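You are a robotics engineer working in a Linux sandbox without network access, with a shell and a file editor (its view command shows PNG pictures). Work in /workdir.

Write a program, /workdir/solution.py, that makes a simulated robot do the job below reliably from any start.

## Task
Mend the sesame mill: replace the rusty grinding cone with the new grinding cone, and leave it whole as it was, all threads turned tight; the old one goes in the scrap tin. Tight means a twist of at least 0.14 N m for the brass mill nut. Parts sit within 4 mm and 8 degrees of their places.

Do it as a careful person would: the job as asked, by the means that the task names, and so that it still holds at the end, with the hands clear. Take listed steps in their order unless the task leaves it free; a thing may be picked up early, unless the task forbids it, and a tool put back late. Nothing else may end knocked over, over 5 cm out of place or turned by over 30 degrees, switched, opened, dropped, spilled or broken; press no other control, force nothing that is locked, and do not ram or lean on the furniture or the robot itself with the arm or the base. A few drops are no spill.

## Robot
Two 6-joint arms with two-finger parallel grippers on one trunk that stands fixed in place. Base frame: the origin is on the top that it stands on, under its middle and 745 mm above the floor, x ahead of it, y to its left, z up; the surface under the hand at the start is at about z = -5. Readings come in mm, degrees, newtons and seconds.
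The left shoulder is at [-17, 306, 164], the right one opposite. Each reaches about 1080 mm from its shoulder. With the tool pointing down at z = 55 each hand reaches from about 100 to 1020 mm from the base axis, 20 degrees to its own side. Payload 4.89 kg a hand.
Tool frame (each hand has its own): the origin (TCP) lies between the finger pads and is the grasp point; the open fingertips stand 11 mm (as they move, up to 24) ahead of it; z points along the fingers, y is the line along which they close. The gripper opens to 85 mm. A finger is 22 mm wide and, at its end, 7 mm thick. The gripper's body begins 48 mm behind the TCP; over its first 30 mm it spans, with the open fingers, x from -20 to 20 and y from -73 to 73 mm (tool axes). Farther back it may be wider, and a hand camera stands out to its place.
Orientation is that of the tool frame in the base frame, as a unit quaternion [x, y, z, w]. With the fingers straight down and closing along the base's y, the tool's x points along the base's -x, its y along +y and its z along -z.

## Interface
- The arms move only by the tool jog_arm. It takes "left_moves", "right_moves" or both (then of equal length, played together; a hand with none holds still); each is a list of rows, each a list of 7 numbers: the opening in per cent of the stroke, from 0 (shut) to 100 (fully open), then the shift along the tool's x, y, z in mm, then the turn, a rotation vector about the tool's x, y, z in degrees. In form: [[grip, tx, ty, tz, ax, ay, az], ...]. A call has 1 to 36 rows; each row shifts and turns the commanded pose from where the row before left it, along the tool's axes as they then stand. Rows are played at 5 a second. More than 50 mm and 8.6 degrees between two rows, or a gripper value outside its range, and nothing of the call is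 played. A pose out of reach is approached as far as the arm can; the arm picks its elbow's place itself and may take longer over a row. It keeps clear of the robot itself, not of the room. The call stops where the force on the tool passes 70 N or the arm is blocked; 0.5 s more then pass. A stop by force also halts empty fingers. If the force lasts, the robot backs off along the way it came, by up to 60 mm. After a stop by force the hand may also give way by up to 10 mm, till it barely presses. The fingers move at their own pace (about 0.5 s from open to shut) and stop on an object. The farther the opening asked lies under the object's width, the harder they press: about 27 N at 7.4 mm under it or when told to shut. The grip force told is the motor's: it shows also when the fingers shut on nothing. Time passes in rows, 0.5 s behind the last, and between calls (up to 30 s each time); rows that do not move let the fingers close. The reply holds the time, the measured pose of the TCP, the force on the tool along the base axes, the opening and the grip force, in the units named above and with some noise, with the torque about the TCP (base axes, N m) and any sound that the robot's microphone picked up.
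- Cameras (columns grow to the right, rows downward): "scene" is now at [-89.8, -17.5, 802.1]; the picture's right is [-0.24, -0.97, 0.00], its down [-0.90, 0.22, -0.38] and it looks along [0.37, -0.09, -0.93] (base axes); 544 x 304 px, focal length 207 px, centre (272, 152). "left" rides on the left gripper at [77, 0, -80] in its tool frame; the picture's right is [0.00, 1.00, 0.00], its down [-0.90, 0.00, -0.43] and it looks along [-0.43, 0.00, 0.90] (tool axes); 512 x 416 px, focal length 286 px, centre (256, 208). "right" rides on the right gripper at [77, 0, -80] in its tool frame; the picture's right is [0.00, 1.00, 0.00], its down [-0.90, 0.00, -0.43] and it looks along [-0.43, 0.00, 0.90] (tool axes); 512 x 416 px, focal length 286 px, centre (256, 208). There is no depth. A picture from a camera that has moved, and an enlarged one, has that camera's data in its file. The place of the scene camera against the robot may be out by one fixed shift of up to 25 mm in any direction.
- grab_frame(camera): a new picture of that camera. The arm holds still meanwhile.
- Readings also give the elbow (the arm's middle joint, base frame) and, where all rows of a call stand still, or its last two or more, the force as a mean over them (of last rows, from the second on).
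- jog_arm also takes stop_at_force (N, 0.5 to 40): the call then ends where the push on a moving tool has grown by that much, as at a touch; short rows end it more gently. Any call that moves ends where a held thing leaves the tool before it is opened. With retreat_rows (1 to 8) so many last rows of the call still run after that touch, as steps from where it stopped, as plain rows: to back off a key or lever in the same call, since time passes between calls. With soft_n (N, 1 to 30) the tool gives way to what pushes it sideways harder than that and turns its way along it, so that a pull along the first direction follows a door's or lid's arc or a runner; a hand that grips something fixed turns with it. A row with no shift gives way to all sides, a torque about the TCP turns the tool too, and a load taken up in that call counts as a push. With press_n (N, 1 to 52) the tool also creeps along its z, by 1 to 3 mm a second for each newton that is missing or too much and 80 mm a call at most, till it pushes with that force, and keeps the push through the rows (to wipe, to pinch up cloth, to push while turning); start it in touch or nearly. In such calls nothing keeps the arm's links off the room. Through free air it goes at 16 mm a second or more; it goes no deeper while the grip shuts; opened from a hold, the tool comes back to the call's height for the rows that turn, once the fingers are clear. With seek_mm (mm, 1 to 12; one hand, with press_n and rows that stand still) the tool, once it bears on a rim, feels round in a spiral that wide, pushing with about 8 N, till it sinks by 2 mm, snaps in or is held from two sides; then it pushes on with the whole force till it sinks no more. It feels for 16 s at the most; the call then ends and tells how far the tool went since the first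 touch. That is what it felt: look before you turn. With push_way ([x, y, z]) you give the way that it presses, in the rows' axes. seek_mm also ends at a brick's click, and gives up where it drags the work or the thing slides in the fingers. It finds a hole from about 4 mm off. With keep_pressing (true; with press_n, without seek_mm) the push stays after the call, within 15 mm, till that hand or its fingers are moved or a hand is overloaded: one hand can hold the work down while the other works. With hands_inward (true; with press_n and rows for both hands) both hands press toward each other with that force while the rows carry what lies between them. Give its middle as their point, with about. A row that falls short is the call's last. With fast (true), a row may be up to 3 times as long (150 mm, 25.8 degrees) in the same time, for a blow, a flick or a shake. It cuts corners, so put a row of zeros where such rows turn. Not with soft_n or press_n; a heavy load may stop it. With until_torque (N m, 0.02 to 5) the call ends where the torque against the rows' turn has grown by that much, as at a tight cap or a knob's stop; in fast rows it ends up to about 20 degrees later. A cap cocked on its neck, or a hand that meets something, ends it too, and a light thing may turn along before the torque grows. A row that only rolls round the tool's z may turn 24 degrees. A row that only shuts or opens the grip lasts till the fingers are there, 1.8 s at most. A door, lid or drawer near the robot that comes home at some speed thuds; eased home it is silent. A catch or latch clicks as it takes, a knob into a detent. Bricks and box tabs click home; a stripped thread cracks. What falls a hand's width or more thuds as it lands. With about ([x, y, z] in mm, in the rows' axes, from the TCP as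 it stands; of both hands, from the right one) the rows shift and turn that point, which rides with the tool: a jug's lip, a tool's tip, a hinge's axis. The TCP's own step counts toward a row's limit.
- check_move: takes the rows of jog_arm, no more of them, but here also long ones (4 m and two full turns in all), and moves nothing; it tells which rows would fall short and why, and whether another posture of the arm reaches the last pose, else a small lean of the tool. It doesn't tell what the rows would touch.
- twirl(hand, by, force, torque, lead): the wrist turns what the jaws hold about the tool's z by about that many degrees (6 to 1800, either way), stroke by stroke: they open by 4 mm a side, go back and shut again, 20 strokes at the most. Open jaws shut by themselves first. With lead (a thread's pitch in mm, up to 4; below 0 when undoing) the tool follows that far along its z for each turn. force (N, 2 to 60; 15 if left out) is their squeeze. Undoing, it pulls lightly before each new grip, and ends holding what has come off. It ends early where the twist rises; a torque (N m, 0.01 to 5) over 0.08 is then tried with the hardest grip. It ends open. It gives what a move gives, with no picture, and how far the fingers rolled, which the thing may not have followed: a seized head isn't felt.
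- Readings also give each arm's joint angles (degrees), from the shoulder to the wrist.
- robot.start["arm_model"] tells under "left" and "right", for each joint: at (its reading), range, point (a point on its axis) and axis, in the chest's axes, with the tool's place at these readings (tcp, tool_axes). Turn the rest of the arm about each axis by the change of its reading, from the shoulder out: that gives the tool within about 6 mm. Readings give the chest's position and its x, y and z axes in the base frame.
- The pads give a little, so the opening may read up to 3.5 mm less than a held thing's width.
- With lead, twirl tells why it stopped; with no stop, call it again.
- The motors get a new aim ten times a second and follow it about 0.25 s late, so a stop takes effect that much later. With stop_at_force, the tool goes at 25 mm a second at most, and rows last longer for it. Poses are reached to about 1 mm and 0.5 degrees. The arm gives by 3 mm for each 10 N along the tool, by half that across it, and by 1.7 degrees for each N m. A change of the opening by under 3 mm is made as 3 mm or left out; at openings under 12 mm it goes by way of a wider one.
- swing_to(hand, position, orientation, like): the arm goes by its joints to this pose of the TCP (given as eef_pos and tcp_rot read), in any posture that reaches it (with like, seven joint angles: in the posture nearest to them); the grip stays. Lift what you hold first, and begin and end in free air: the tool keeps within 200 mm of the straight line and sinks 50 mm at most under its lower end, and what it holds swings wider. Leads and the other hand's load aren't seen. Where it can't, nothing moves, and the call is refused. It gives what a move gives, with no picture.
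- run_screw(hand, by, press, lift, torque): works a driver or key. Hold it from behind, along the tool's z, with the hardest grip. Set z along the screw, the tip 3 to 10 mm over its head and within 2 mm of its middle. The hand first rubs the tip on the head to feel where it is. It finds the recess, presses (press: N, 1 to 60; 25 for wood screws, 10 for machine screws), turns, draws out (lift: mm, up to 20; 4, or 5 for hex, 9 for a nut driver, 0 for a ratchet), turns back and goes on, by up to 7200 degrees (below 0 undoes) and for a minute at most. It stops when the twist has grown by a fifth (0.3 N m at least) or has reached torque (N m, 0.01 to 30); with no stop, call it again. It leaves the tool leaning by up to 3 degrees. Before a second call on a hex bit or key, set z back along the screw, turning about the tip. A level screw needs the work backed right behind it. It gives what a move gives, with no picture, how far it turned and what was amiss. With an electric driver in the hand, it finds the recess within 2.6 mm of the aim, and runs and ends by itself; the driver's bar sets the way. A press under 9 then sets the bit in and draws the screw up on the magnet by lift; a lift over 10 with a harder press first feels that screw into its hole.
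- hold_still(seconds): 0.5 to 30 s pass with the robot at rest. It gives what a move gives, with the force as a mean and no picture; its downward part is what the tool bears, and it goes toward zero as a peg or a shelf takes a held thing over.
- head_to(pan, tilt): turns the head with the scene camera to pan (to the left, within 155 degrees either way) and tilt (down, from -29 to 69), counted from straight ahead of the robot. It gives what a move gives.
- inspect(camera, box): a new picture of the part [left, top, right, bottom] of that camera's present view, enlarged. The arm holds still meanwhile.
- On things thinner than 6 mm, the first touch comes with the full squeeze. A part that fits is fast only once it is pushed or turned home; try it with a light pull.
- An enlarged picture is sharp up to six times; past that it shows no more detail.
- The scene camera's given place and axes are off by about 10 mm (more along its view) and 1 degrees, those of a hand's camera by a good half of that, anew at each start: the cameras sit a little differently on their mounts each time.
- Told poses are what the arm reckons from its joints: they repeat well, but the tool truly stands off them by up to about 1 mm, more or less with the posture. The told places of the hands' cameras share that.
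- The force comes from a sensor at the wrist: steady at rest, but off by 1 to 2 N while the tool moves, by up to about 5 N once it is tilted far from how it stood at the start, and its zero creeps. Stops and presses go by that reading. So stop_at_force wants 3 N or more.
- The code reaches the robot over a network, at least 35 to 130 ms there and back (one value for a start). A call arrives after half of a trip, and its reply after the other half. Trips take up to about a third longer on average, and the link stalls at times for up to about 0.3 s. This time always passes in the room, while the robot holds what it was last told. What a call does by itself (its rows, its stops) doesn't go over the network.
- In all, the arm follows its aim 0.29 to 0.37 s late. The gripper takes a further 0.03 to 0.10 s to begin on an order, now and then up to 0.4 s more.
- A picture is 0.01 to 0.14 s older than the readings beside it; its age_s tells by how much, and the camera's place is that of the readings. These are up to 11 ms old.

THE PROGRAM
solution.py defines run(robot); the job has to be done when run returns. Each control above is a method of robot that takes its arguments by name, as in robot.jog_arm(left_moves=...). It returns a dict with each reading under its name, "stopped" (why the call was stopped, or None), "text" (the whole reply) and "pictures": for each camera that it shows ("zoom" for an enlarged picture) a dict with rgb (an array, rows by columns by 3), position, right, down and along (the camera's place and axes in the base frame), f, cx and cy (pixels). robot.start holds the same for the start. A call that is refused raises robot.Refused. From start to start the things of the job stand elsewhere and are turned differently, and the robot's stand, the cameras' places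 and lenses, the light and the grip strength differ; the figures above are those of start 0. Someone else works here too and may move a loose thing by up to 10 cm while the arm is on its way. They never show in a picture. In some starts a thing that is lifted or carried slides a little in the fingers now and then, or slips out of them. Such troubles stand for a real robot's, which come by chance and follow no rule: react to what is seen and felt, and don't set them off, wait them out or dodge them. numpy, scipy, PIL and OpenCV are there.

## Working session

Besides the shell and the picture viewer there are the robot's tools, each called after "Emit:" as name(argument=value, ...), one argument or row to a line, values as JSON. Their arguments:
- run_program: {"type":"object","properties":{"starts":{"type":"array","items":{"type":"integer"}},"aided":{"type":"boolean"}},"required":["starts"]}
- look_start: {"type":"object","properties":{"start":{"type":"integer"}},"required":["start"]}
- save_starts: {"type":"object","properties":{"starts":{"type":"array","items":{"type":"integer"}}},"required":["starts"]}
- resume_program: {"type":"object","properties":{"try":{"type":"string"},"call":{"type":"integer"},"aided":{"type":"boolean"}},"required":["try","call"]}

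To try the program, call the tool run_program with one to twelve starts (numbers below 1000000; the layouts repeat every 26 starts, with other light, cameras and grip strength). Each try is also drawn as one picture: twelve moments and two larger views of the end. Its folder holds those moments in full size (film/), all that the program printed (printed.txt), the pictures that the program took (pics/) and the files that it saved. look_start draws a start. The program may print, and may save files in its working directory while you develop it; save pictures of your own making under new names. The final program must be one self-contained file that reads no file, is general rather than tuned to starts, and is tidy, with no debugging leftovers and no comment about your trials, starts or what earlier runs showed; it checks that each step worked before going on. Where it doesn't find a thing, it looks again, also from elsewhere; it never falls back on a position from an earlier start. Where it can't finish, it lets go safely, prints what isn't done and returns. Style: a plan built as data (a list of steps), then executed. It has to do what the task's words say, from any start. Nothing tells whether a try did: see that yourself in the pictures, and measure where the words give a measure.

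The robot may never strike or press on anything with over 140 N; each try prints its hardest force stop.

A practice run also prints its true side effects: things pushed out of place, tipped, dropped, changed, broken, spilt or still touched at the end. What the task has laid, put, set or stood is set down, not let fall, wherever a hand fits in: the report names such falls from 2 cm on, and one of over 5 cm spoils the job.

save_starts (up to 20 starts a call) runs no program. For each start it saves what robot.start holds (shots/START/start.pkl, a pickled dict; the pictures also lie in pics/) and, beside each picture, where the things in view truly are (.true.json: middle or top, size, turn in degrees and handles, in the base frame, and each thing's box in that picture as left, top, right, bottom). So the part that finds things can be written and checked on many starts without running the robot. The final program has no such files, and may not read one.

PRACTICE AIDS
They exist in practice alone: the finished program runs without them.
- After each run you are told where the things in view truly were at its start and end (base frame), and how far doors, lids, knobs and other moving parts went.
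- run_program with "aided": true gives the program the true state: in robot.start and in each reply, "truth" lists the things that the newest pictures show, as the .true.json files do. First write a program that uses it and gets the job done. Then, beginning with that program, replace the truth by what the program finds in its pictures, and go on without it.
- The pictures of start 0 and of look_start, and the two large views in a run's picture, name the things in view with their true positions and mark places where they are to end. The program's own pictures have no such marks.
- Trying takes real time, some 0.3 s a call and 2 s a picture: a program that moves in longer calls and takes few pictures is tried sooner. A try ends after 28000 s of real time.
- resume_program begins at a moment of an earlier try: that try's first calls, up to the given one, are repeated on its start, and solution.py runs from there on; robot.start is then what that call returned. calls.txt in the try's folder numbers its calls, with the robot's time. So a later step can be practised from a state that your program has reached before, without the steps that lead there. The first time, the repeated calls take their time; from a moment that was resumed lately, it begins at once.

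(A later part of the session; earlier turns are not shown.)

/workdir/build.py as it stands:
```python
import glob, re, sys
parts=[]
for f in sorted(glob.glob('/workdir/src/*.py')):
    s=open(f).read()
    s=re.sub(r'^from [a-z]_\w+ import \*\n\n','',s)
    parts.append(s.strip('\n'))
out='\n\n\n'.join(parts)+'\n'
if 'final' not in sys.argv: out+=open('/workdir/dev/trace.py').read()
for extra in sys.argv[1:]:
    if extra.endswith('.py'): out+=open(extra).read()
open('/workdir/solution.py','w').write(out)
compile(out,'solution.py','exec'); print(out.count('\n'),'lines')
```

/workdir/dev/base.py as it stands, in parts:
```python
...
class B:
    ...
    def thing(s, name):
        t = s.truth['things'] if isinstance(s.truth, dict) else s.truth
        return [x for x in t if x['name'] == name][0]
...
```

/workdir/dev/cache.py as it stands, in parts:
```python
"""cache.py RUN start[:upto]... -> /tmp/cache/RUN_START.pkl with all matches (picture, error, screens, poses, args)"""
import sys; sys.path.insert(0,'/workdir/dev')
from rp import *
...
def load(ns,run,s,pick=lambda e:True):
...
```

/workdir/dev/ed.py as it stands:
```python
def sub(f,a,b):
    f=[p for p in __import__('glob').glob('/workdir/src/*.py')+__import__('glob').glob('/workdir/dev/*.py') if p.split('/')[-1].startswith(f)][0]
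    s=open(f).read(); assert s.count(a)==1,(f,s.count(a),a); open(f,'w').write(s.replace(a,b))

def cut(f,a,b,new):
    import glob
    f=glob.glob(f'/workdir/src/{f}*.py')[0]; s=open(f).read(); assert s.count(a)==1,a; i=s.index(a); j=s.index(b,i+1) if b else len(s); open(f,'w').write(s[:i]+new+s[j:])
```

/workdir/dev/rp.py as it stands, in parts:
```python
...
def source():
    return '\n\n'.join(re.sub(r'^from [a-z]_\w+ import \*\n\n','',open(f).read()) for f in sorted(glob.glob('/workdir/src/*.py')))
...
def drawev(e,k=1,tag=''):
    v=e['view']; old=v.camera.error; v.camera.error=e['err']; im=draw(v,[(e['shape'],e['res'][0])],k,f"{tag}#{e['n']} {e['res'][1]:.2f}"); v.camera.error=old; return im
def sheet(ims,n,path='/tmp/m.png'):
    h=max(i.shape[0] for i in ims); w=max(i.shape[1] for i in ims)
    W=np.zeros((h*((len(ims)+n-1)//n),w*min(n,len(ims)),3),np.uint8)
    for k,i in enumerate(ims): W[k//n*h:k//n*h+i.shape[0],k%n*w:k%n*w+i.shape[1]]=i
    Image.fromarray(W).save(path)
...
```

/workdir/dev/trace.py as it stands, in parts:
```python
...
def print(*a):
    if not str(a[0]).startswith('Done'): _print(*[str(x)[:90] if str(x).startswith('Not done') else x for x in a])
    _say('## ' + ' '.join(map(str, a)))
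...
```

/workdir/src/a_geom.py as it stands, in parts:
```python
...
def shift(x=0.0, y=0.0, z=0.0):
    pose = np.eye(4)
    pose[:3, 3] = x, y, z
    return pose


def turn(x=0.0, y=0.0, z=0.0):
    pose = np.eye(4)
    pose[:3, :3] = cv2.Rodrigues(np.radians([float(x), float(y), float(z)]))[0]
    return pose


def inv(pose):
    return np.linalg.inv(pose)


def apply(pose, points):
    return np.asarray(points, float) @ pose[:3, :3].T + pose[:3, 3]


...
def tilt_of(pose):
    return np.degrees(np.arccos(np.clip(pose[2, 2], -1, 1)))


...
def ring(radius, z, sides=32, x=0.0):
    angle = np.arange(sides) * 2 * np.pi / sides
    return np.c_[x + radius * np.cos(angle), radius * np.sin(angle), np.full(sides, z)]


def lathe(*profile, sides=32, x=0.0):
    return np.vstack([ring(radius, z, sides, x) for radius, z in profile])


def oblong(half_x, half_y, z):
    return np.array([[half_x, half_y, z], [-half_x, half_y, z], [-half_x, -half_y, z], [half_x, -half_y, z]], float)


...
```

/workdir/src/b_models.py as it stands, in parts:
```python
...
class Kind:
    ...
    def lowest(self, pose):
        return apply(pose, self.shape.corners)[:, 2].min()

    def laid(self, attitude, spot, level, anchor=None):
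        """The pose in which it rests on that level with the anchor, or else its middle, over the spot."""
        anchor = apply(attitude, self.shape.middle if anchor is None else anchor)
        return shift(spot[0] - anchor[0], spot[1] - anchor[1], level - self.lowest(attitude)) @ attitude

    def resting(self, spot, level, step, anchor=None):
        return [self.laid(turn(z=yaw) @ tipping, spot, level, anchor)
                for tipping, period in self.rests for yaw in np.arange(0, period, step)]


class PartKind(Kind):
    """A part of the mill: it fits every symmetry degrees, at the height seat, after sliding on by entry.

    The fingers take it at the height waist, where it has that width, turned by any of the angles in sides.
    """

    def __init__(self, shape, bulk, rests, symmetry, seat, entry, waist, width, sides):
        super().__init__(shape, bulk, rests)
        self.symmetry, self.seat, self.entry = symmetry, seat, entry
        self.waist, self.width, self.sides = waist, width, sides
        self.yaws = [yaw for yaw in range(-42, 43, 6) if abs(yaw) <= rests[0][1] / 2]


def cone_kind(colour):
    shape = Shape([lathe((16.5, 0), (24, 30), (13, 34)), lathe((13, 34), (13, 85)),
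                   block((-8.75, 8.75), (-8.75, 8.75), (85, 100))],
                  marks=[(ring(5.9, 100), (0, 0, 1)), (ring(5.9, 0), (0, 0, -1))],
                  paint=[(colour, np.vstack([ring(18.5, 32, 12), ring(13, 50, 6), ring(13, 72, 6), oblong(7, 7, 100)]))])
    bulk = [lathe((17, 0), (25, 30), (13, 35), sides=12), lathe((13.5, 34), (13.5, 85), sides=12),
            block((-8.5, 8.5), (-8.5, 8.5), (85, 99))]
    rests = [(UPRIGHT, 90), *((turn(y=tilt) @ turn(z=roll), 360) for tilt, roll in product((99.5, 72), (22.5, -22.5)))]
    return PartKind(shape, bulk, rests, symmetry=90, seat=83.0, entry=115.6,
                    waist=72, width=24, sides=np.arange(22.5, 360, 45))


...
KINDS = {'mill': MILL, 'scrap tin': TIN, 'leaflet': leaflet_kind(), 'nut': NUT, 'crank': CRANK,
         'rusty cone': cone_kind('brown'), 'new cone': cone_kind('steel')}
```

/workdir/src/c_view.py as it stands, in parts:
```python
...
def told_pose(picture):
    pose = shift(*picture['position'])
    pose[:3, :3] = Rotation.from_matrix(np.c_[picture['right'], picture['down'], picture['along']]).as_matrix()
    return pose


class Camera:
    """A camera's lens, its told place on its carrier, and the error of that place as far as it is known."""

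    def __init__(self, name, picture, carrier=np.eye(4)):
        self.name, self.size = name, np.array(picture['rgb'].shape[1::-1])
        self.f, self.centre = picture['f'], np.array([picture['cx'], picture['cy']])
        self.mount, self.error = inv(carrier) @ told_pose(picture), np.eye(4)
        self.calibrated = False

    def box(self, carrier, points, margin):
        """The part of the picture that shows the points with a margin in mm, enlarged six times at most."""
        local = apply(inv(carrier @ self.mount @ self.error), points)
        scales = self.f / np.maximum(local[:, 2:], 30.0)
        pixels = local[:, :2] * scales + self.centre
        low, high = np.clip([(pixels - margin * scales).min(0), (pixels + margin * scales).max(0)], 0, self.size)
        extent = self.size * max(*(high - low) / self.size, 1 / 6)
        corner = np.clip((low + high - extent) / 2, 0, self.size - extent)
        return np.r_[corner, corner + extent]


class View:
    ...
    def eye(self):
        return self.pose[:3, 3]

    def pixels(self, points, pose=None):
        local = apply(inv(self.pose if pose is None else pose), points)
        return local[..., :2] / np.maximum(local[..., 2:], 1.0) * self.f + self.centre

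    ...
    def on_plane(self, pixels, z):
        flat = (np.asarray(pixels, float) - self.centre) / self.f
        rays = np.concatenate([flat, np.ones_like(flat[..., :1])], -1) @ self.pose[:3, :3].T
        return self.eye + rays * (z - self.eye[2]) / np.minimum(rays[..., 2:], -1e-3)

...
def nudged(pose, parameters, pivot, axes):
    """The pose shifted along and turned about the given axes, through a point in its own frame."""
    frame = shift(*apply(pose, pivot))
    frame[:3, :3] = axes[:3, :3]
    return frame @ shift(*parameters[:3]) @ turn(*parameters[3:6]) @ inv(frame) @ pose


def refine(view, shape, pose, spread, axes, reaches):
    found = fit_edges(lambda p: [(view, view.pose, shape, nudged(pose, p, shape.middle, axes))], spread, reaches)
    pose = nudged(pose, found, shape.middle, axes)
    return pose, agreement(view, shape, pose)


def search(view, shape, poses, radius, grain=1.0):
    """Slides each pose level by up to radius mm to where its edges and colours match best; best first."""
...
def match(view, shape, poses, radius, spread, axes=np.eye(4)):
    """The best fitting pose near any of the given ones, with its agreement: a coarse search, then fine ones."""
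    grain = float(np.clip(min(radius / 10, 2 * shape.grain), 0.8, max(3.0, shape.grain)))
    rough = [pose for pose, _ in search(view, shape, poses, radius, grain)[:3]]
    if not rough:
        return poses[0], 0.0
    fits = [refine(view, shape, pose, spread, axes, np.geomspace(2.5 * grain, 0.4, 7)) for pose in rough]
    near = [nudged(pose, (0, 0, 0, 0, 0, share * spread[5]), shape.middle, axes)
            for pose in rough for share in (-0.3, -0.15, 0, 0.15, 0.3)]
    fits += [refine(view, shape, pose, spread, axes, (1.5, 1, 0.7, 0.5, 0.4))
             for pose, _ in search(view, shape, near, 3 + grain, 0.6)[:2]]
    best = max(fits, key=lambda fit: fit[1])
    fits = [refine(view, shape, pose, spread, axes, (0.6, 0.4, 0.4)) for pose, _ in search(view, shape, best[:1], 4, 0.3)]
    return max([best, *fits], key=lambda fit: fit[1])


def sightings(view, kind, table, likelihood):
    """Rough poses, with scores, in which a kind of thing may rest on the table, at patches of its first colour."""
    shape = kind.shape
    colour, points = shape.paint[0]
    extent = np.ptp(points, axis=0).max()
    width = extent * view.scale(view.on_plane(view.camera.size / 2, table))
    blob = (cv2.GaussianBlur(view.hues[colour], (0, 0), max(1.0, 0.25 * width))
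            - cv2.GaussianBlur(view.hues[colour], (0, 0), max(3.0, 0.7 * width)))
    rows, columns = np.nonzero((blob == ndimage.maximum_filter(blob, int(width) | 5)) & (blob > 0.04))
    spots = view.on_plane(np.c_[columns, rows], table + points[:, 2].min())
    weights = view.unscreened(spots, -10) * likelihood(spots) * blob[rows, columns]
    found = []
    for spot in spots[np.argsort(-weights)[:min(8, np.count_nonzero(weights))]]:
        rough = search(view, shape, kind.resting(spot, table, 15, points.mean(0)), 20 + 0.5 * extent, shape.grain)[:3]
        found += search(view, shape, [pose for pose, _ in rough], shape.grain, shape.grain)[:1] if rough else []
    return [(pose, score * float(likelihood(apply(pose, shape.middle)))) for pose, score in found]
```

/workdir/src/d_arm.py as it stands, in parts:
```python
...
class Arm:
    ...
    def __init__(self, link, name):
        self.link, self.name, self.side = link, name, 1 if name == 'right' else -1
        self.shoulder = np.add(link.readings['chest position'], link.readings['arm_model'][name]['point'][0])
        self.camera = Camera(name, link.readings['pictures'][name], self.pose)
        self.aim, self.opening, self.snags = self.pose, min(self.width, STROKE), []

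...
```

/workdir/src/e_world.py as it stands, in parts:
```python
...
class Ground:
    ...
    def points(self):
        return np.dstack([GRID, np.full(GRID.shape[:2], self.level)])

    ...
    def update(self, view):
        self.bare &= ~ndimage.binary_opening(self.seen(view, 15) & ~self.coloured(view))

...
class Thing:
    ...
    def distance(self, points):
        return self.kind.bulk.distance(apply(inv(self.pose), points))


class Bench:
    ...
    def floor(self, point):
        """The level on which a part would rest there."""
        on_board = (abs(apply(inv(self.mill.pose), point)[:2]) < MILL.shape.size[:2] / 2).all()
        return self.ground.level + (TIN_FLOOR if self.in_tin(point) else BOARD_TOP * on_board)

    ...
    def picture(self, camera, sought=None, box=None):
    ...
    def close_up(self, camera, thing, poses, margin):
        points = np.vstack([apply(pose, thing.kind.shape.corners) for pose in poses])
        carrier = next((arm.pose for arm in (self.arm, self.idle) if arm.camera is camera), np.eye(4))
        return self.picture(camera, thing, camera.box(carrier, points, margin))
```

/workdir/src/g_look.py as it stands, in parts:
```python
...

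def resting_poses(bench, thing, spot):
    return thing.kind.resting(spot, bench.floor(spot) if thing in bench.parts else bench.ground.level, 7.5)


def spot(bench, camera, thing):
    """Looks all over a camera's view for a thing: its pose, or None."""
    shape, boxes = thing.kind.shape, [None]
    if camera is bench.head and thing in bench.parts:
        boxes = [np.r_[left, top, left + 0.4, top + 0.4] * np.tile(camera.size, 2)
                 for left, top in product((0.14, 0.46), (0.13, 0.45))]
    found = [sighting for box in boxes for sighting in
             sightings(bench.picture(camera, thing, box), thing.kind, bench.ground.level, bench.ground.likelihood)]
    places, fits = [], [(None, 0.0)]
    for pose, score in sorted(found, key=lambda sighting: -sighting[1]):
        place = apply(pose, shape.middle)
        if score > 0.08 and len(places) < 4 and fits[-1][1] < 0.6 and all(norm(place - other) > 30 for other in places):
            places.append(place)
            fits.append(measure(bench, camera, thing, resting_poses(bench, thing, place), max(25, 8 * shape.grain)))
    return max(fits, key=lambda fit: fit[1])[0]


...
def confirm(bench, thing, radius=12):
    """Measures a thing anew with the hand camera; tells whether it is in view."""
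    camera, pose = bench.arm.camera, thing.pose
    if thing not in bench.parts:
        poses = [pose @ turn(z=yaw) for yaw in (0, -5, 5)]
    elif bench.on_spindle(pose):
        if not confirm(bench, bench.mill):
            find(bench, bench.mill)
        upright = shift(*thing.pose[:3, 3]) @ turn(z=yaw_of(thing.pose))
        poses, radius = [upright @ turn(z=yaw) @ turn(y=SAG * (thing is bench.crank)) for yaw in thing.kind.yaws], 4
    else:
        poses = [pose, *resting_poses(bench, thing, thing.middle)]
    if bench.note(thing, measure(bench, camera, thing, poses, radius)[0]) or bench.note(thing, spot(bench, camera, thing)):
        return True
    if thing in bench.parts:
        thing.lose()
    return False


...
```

View /tmp/m.png

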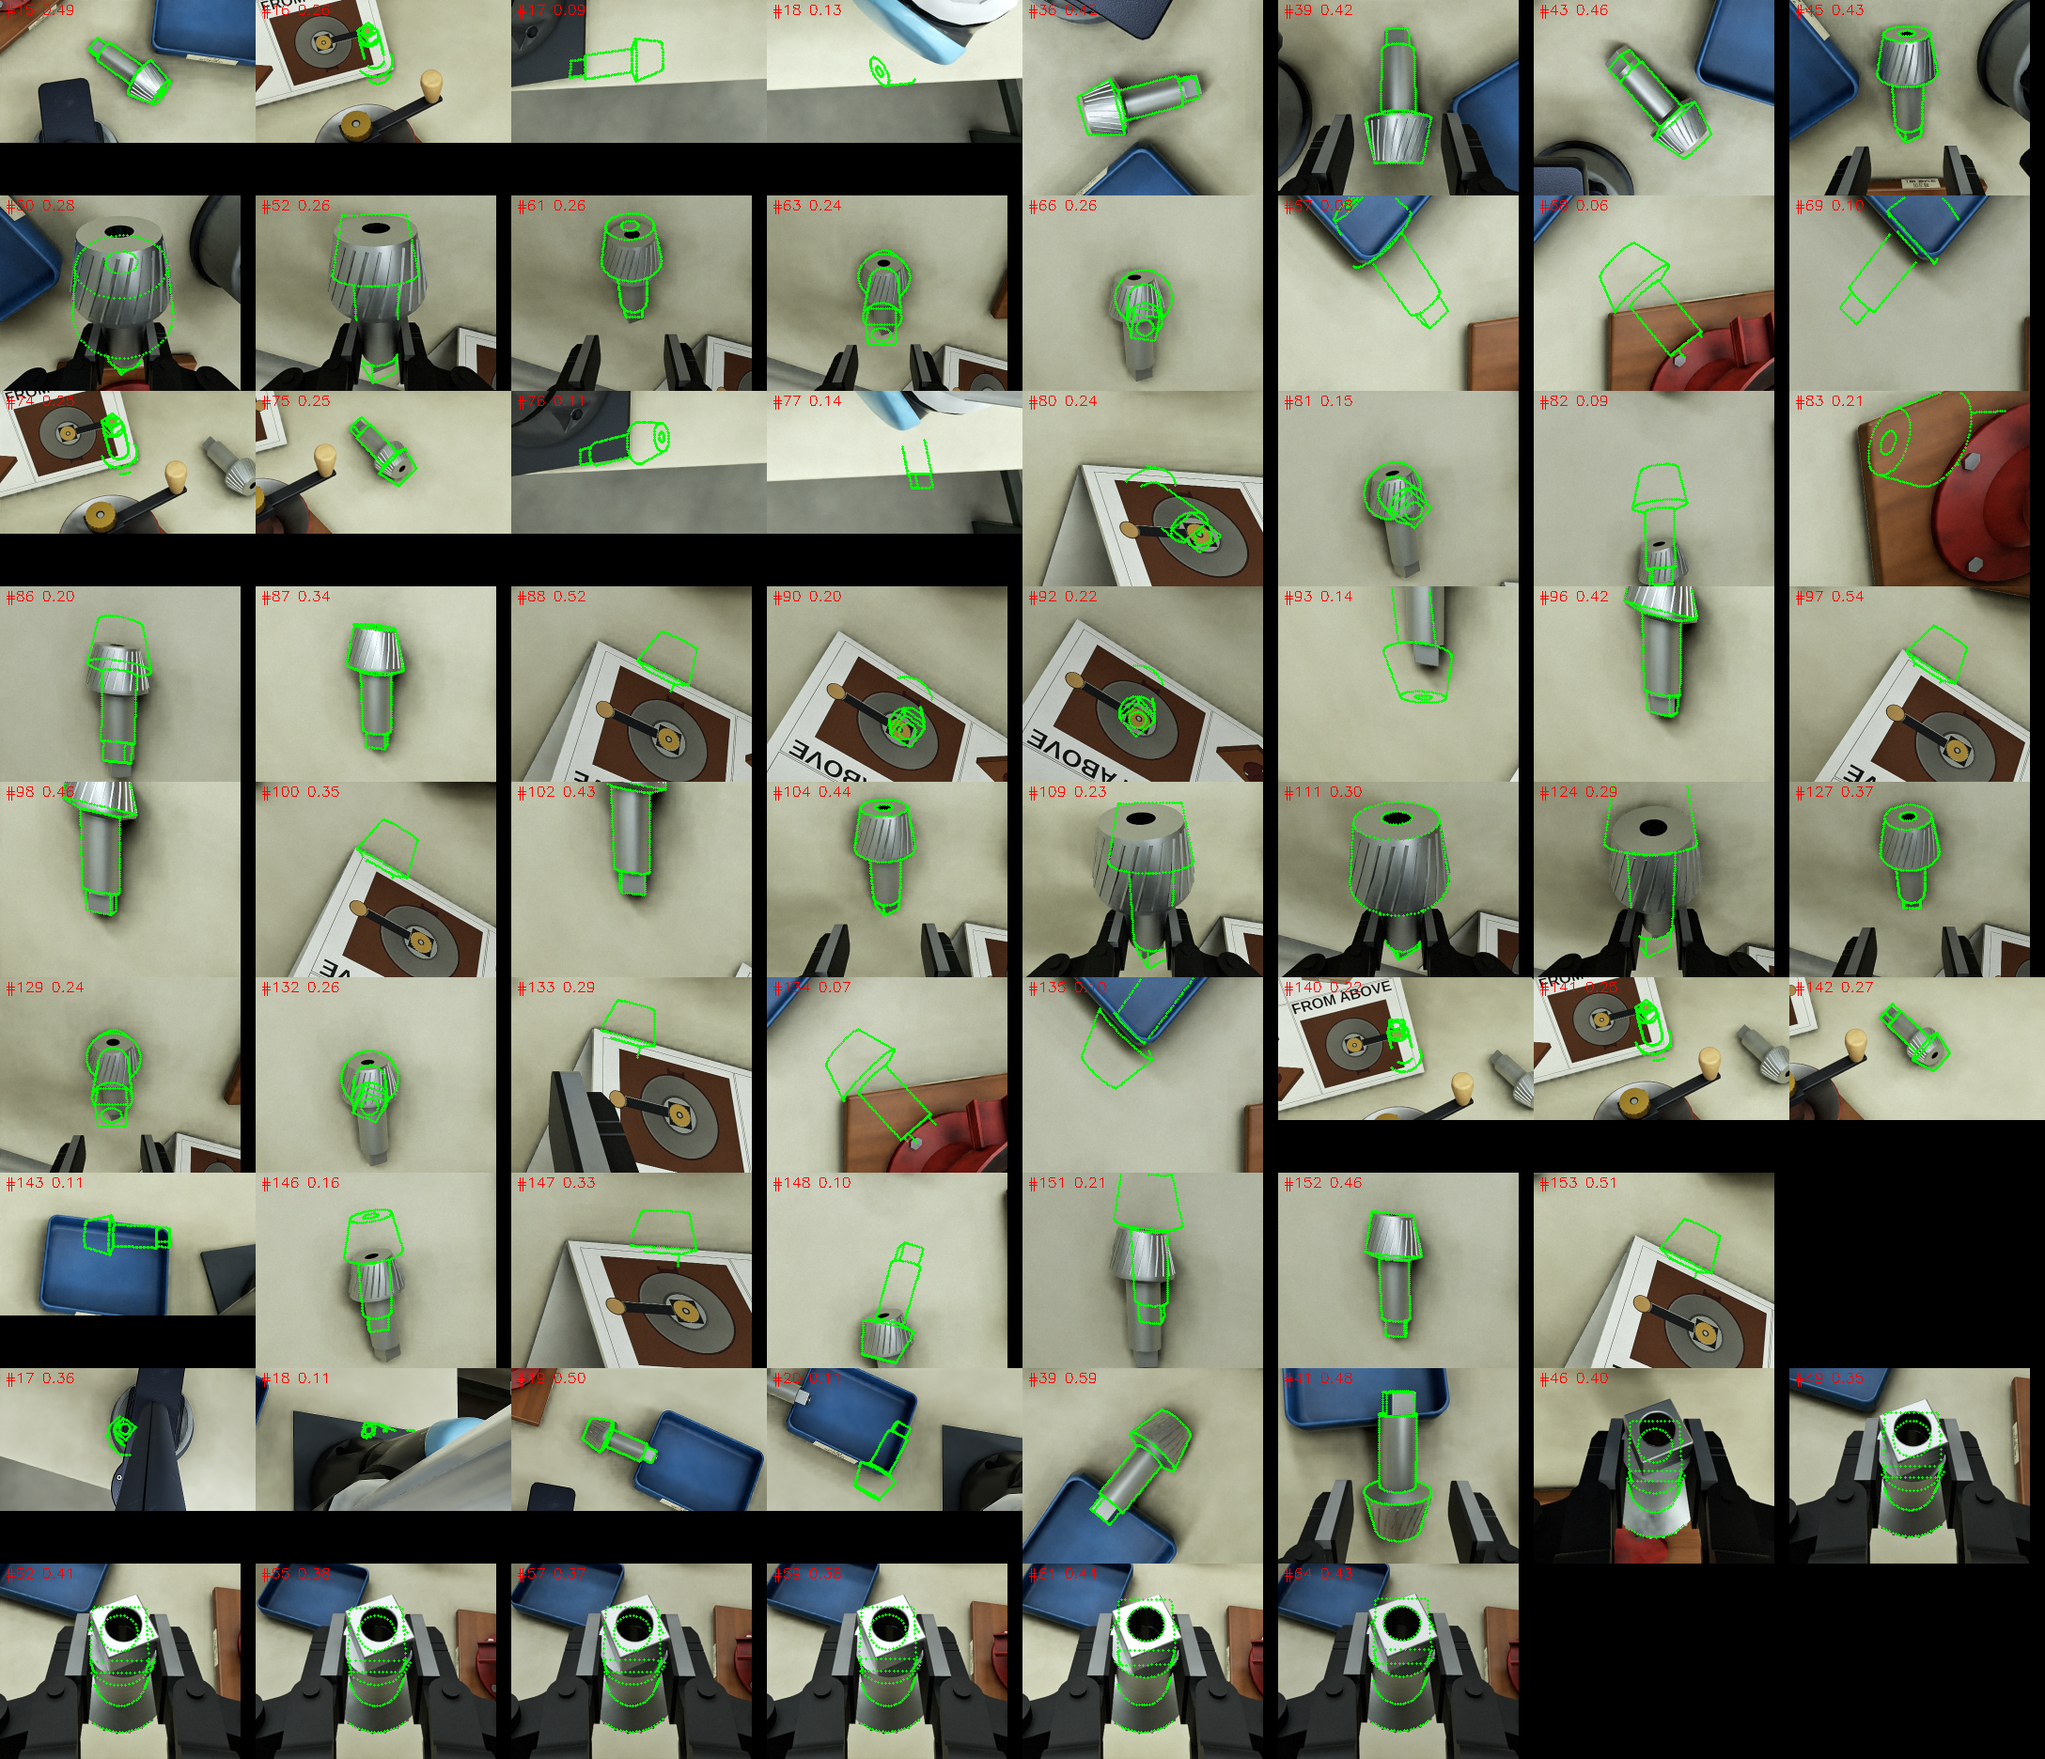

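```bash
cd /workdir && cat > /tmp/e2.py <<'E'
import sys; sys.path.insert(0,'/workdir/dev')
from ed import *
sub('b_',"paint=[(colour, np.vstack([ring(18.5, 32, 12), ring(13, 50, 6), ring(13, 72, 6), oblong(7, 7, 100)]))])",
"paint=[(colour, np.vstack([lathe((19, 10), (22, 22), (18.5, 32), (13, 48), (13, 63), (13, 78), sides=8),\n                                             ring(8.75, 93, 4), oblong(7, 7, 100)]))])")
E
python /tmp/e2.py; cat > /tmp/t2.py <<'E'
import sys,time; sys.path.insert(0,'/workdir/dev')
from cache import *
from multiprocessing import Pool
cv2.setNumThreads(1)
ns={}; exec(source(),ns); globals().update({k:v for k,v in ns.items() if not k.startswith('__')})
N={17:(15,16,36,39,43,45,61,63,66,75,80,81,86,88,90,97,104,127,129,132,142,146,151,152),121:(17,19,39,41)}
E={}
for s in N:
  for e in load(ns,21,s,lambda e:e['name']=='new cone' and e['n'] in N[s]): E[s,e['n']]=e
def job(k):
    e=E[k]; v=e['view']; kind=KINDS['new cone']; lvl=kind.lowest(e['poses'][-1]); t0=time.process_time()
    px=v.pixels(apply(e['res'][0],kind.shape.middle)) if 0 else v.pixels(np.r_[apply(e['poses'][-1],kind.shape.middle)[:2],lvl+40])
    poses=[]
    for p in kind.resting((0,0),lvl,7.5):
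        m=apply(p,kind.shape.middle); poses.append(shift(*(v.on_plane(px,m[2])-m))@p)
    fits=[]
    for t in (0,4,5):
        al=[p for p in poses if round(tilt_of(p)/20)==t]
        fits.append(match(v,kind.shape,al,35,(10,10,.5,3,3,10) if t else (10,10,.003,.003,.003,10)))
    e['res']=max(fits,key=lambda f:f[1])
    return drawev(e,.55,'%d '%tilt_of(e['res'][0])),'%s %s %.1fs'%(k,np.round([f[1] for f in fits],2),time.process_time()-t0)
R=Pool(2).map(job,list(E)); print('; '.join(r[1] for r in R)); sheet([r[0] for r in R],7)
E
OMP_NUM_THREADS=1 python /tmp/t2.py
```

```text
(17, 15) [0.23 0.3  0.54] 1.9s; (17, 16) [0.24 0.19 0.14] 1.8s; (17, 36) [0.22 0.3  0.65] 2.7s; (17, 39) [0.25 0.2  0.68] 2.6s; (17, 43) [0.23 0.35 0.73] 2.6s; (17, 45) [0.2  0.22 0.66] 2.6s; (17, 61) [0.2  0.19 0.63] 2.6s; (17, 63) [0.22 0.18 0.62] 2.6s; (17, 66) [0.3  0.27 0.49] 2.6s; (17, 75) [0.18 0.21 0.56] 2.2s; (17, 80) [0.23 0.29 0.06] 2.2s; (17, 81) [0.15 0.24 0.47] 2.6s; (17, 86) [0.18 0.28 0.6 ] 2.7s; (17, 88) [0.21 0.   0.15] 2.1s; (17, 90) [0.22 0.   0.09] 2.0s; (17, 97) [0.22 0.36 0.02] 2.1s; (17, 104) [0.2  0.18 0.64] 2.6s; (17, 127) [0.2  0.19 0.63] 2.6s; (17, 129) [0.24 0.16 0.28] 2.5s; (17, 132) [0.28 0.28 0.49] 2.4s; (17, 142) [0.19 0.29 0.58] 2.3s; (17, 146) [0.15 0.23 0.47] 2.6s; (17, 151) [0.22 0.19 0.57] 2.7s; (17, 152) [0.21 0.31 0.56] 2.6s; (121, 17) [0.37 0.25 0.14] 1.8s; (121, 19) [0.19 0.5  0.36] 1.9s; (121, 39) [0.16 0.58 0.26] 2.5s; (121, 41) [0.12 0.61 0.25] 2.5s
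```

View /tmp/m.png

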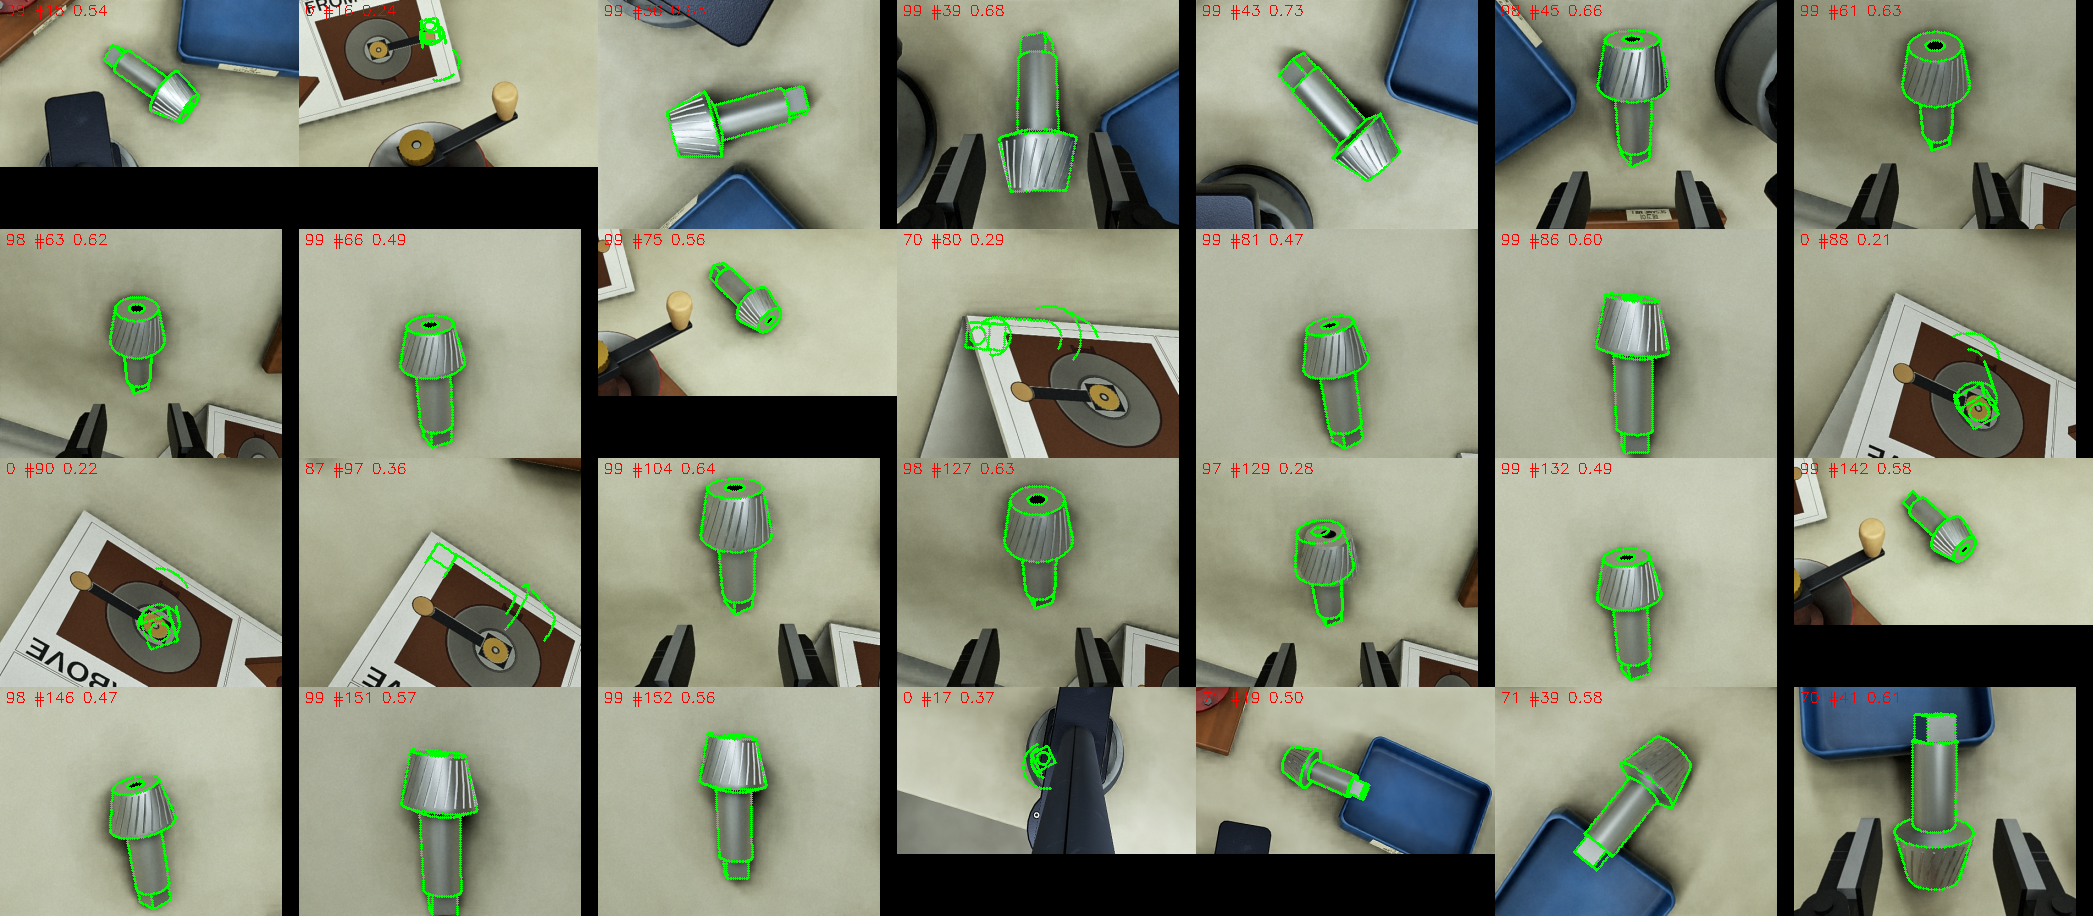

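```bash
cd /workdir && cat > /tmp/e3.py <<'E'
import sys; sys.path.insert(0,'/workdir/dev')
from ed import *
cut('b_',"    def laid(self, attitude","class PartKind",'''    def laid(self, attitude, spot, level):
        """The pose in which it rests on that level with its middle over the spot."""
        middle = apply(attitude, self.shape.middle)
        return shift(spot[0] - middle[0], spot[1] - middle[1], level - self.lowest(attitude)) @ attitude

    def resting(self, eye, spot, level, step, anchor=None):
        """All poses in which it rests on that level with the anchor, or else its middle, in line with eye and spot."""
        poses = [self.laid(turn(z=yaw) @ tipping, spot, level)
                 for tipping, period in self.rests for yaw in np.arange(0, period, step)]
        anchors = [apply(pose, self.shape.middle if anchor is None else anchor) for pose in poses]
        return [shift(*(eye + (spot - eye) * (point - eye)[2] / (spot - eye)[2] - point)) @ pose
                for pose, point in zip(poses, anchors)]


''')
sub('c_',"kind.resting(spot, table, 15, points.mean(0))","kind.resting(view.eye, spot, table, 12, points.mean(0))")
sub('c_',"""        self.calibrated = False

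    def box(self, carrier, points, margin):""","""        self.calibrated = False

    @property
    def pose(self):
        return self.carrier() @ self.mount @ self.error

    def box(self, points, margin):""")
sub('c_',"def __init__(self, name, picture, carrier=np.eye(4)):\n        self.name, self.size = name, np.array(picture['rgb'].shape[1::-1])",
"def __init__(self, name, picture, carrier=shift):\n        self.name, self.carrier, self.size = name, carrier, np.array(picture['rgb'].shape[1::-1])")
sub('c_',"inv(carrier) @ told_pose(picture)","inv(carrier()) @ told_pose(picture)")
sub('c_',"apply(inv(carrier @ self.mount @ self.error), points)","apply(inv(self.pose), points)")
sub('d_',"Camera(name, link.readings['pictures'][name], self.pose)","Camera(name, link.readings['pictures'][name], lambda: self.pose)")
sub('e_',"""        carrier = next((arm.pose for arm in (self.arm, self.idle) if arm.camera is camera), np.eye(4))
        return self.picture(camera, thing, camera.box(carrier, points, margin))""","""        return self.picture(camera, thing, camera.box(points, margin))""")
sub('g_',"""def resting_poses(bench, thing, spot):
    return thing.kind.resting(spot, bench.floor(spot) if thing in bench.parts else bench.ground.level, 7.5)""",
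"""def resting_poses(bench, camera, thing, place):
    level = bench.floor(place) if thing in bench.parts else bench.ground.level
    return thing.kind.resting(camera.pose[:3, 3], place, level, 7.5)""")
sub('g_',"resting_poses(bench, thing, place), max(25, 8 * shape.grain))","resting_poses(bench, camera, thing, place), max(35, 8 * shape.grain))")
sub('g_',"resting_poses(bench, thing, thing.middle)","resting_poses(bench, camera, thing, thing.middle)")
cut('c_',"    fits = [refine(view, shape, pose, spread, axes, np.geomspace","def sightings(",'''    fits = [refine(view, shape, pose, spread, axes, np.geomspace(2.5 * grain, 0.4, 7)) for pose in rough]
    for fine, reach in ((0.6, 1.5), (0.6, 1.5), (0.3, 0.6)):
        yaws = np.linspace(-1, 1, 15 // len(rough)) * spread[5] / len(rough) if fine > 0.5 else [0]
        near = [nudged(pose, (0, 0, 0, 0, 0, yaw), shape.middle, axes) for pose in rough for yaw in yaws]
        fits += [refine(view, shape, pose, spread, axes, np.geomspace(reach, 0.4, 5))
                 for pose, _ in search(view, shape, near, 3 + grain, fine)[:2]]
        best = max(fits, key=lambda fit: fit[1])
        rough = best[:1]
    return best


''')
E
python /tmp/e3.py; sed -i 's/kind.resting((0,0),lvl,7.5)/kind.resting(np.array([0,0,900.]),np.zeros(3),lvl,7.5)/' /tmp/t2.py; OMP_NUM_THREADS=1 python /tmp/t2.py; python build.py
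```

```text
(17, 15) [0.23 0.3  0.54] 2.3s; (17, 16) [0.24 0.19 0.14] 2.0s; (17, 36) [0.22 0.3  0.65] 3.0s; (17, 39) [0.25 0.2  0.68] 2.9s; (17, 43) [0.23 0.35 0.74] 3.0s; (17, 45) [0.2  0.22 0.66] 2.8s; (17, 61) [0.2  0.19 0.63] 2.9s; (17, 63) [0.22 0.18 0.62] 3.0s; (17, 66) [0.3  0.27 0.49] 2.9s; (17, 75) [0.18 0.26 0.56] 2.6s; (17, 80) [0.23 0.29 0.11] 2.6s; (17, 81) [0.15 0.27 0.47] 3.0s; (17, 86) [0.2  0.28 0.6 ] 2.9s; (17, 88) [0.22 0.   0.17] 2.2s; (17, 90) [0.22 0.   0.11] 2.2s; (17, 97) [0.24 0.32 0.02] 2.4s; (17, 104) [0.2  0.18 0.64] 3.1s; (17, 127) [0.2  0.2  0.63] 3.0s; (17, 129) [0.24 0.19 0.63] 3.0s; (17, 132) [0.28 0.28 0.49] 3.0s; (17, 142) [0.19 0.29 0.58] 2.5s; (17, 146) [0.14 0.23 0.47] 2.9s; (17, 151) [0.22 0.19 0.57] 3.0s; (17, 152) [0.22 0.3  0.56] 3.1s; (121, 17) [0.37 0.24 0.13] 2.2s; (121, 19) [0.18 0.5  0.47] 2.1s; (121, 39) [0.19 0.58 0.26] 2.8s; (121, 41) [0.12 0.61 0.25] 2.8s
1821 lines
```

Emit:
run_program(
  starts=[0,3,7,15,17,121],
  aided=true,
)

```text
start 0: the program ran to its end; ended at 257 s after 117 calls; force stops 0; side effects: mill nut is still touched; picture: runs/022_start0/film.png
truly, at the start (base frame, mm): sesame mill middle [238.0, -258.0, 95.0], turned 89.0 degrees; new grinding cone middle [17.0, -183.0, 45.0], turned -70.0 degrees; mill crank middle [240.0, -215.0, 183.0], turned 89.0 degrees; brass mill nut middle [238.0, -258.0, 187.0], turned 89.0 degrees; rusty grinding cone middle [238.0, -258.0, 129.0], turned 89.0 degrees; scrap tin top [290.0, 25.0, -1.0], turned 53.0 degrees
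truly, at the end (base frame, mm): sesame mill middle [238.0, -258.0, 95.0], turned 89.0 degrees; new grinding cone middle [17.0, -183.0, 45.0], turned -70.0 degrees; mill crank middle [240.0, -215.0, 183.0], turned 88.0 degrees; brass mill nut middle [237.0, -259.0, 247.0], turned 95.0 degrees; rusty grinding cone middle [239.0, -258.0, 129.0], turned 88.0 degrees; scrap tin top [290.0, 25.0, -1.0], turned 53.0 degrees; scrap tin middle [290.0, 25.0, 10.0], turned 53.0 degrees; sesame mill leaflet middle [-155.0, -313.0, 128.0], turned 98.0 degrees
Setback: the right arm has no clear way.
Setback: the right arm has no clear way.
Setback: the right arm has no clear way.
Setback: the right arm has no clear way.
Setback: the right arm has no clear way.
Setback: the right arm has no clear way.
Setback: the right arm has no clear way.
Setback: the right arm has no clear way.
Not done: unscrew the nut and lay it aside; lift off the crank and lay it aside; put the r
calls 117 cpu 83

start 3: the program ran to its end; ended at 613 s after 353 calls; force stops 0; side effects: none; picture: runs/022_start3/film.png
truly, at the start (base frame, mm): sesame mill middle [180.0, -116.0, 96.0], turned 131.0 degrees; new grinding cone middle [158.0, 108.0, 47.0], turned -138.0 degrees; mill crank middle [152.0, -83.0, 185.0], turned 131.0 degrees; brass mill nut middle [180.0, -116.0, 189.0], turned 131.0 degrees; rusty grinding cone middle [180.0, -116.0, 130.0], turned 131.0 degrees; scrap tin top [234.0, 286.0, 1.0], turned 78.0 degrees
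truly, at the end (base frame, mm): sesame mill middle [180.0, -116.0, 96.0], turned 131.0 degrees; new grinding cone middle [180.0, -115.0, 130.0], turned -142.0 degrees; mill crank middle [153.0, -81.0, 185.0], turned 128.0 degrees; brass mill nut middle [180.0, -116.0, 189.0], turned 87.0 degrees; rusty grinding cone middle [238.0, 273.0, 51.0], turned 107.0 degrees; scrap tin top [234.0, 286.0, 1.0], turned 78.0 degrees
The nut is tight: 0.24 N m.
calls 353 cpu 94

start 7: the program ran to its end; ended at 555 s after 311 calls; force stops 0; side effects: none; picture: runs/022_start7/film.png
truly, at the start (base frame, mm): sesame mill middle [206.0, 224.0, 92.0], turned -145.0 degrees; new grinding cone middle [191.0, -120.0, 42.0], turned 10.0 degrees; mill crank middle [171.0, 198.0, 180.0], turned -145.0 degrees; brass mill nut middle [206.0, 224.0, 184.0], turned -145.0 degrees; rusty grinding cone middle [206.0, 224.0, 125.0], turned -145.0 degrees; scrap tin top [48.0, -158.0, -4.0], turned -64.0 degrees; sesame mill leaflet middle [444.0, 242.0, 125.0], turned -95.0 degrees
truly, at the end (base frame, mm): sesame mill middle [206.0, 224.0, 92.0], turned -145.0 degrees; new grinding cone middle [206.0, 224.0, 125.0], turned 34.0 degrees; mill crank middle [170.0, 199.0, 180.0], turned -146.0 degrees; brass mill nut middle [206.0, 224.0, 184.0], turned -148.0 degrees; rusty grinding cone middle [48.0, -145.0, 46.0], turned 146.0 degrees; sesame mill leaflet middle [444.0, 242.0, 125.0], turned -95.0 degrees
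The nut is tight: 0.23 N m.
calls 311 cpu 65

start 15: the program ran to its end; ended at 603 s after 343 calls; force stops 0; side effects: none; picture: runs/022_start15/film.png
truly, at the start (base frame, mm): sesame mill middle [220.0, 219.0, 95.0], turned -74.0 degrees; new grinding cone middle [193.0, -51.0, 46.0], turned 108.0 degrees; mill crank middle [232.0, 177.0, 184.0], turned -74.0 degrees; brass mill nut middle [220.0, 219.0, 188.0], turned -74.0 degrees; rusty grinding cone middle [220.0, 219.0, 129.0], turned -74.0 degrees; scrap tin top [94.0, -205.0, 0.0], turned -73.0 degrees
truly, at the end (base frame, mm): sesame mill middle [220.0, 219.0, 95.0], turned -74.0 degrees; new grinding cone middle [220.0, 219.0, 129.0], turned 106.0 degrees; mill crank middle [232.0, 177.0, 184.0], turned -74.0 degrees; brass mill nut middle [220.0, 219.0, 188.0], turned -51.0 degrees; rusty grinding cone middle [86.0, -196.0, 50.0], turned -73.0 degrees
Setback: stopped in row 4 (right hand): the held thing left the tool; the commanded pose is now the measured one.
The nut is tight: 0.23 N m.
calls 343 cpu 75

start 17: the program ran to its end; ended at 121 s after 61 calls; force stops 0; side effects: none; picture: runs/022_start17/film.png
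truly, at the start (base frame, mm): sesame mill middle [243.0, 58.0, 92.0], turned -56.0 degrees; new grinding cone middle [99.0, -76.0, 12.0], turned 113.0 degrees; mill crank middle [262.0, 19.0, 181.0], turned -66.0 degrees; brass mill nut middle [243.0, 58.0, 185.0], turned -56.0 degrees; rusty grinding cone middle [244.0, 58.0, 126.0], turned -66.0 degrees; scrap tin top [152.0, -196.0, -3.0], turned -107.0 degrees; sesame mill leaflet middle [492.0, 246.0, 126.0], turned -81.0 degrees
truly, at the end (base frame, mm): sesame mill middle [243.0, 58.0, 92.0], turned -56.0 degrees; new grinding cone middle [99.0, -76.0, 12.0], turned 113.0 degrees; mill crank middle [262.0, 19.0, 181.0], turned -66.0 degrees; brass mill nut middle [243.0, 58.0, 185.0], turned -56.0 degrees; rusty grinding cone middle [244.0, 58.0, 126.0], turned -66.0 degrees; scrap tin top [152.0, -196.0, -3.0], turned -107.0 degrees; scrap tin middle [152.0, -196.0, 8.0], turned -107.0 degrees
Setback: the views of the mill do not agree.
Setback: the hand has no room to take the new cone.
Setback: the hand has no room to take the new cone.
Setback: the hand has no room to take the new cone.
Setback: the hand has no room to take the new cone.
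Not done: have the new cone standing ready; unscrew the nut and lay it aside; lift off the
calls 61 cpu 46

start 121: the program ran to its end; ended at 648 s after 335 calls; force stops 0; side effects: none; picture: runs/022_start121/film.png
truly, at the start (base frame, mm): sesame mill middle [270.0, 96.0, 98.0], turned -7.0 degrees; new grinding cone middle [165.0, -84.0, 30.0], turned -60.0 degrees; mill crank middle [312.0, 82.0, 186.0], turned -19.0 degrees; brass mill nut middle [270.0, 96.0, 190.0], turned -7.0 degrees; rusty grinding cone middle [271.0, 96.0, 131.0], turned -19.0 degrees; scrap tin top [150.0, -192.0, 2.0], turned -107.0 degrees; sesame mill leaflet middle [485.0, 252.0, 131.0], turned -88.0 degrees
truly, at the end (base frame, mm): sesame mill middle [270.0, 97.0, 98.0], turned -7.0 degrees; new grinding cone middle [271.0, 97.0, 132.0], turned 171.0 degrees; mill crank middle [314.0, 91.0, 186.0], turned -9.0 degrees; brass mill nut middle [270.0, 97.0, 190.0], turned -85.0 degrees; rusty grinding cone middle [158.0, -182.0, 52.0], turned 14.0 degrees; scrap tin top [150.0, -192.0, 2.0], turned -107.0 degrees; sesame mill leaflet middle [485.0, 252.0, 131.0], turned -88.0 degrees
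The nut is tight: 0.23 N m.
calls 335 cpu 84
```

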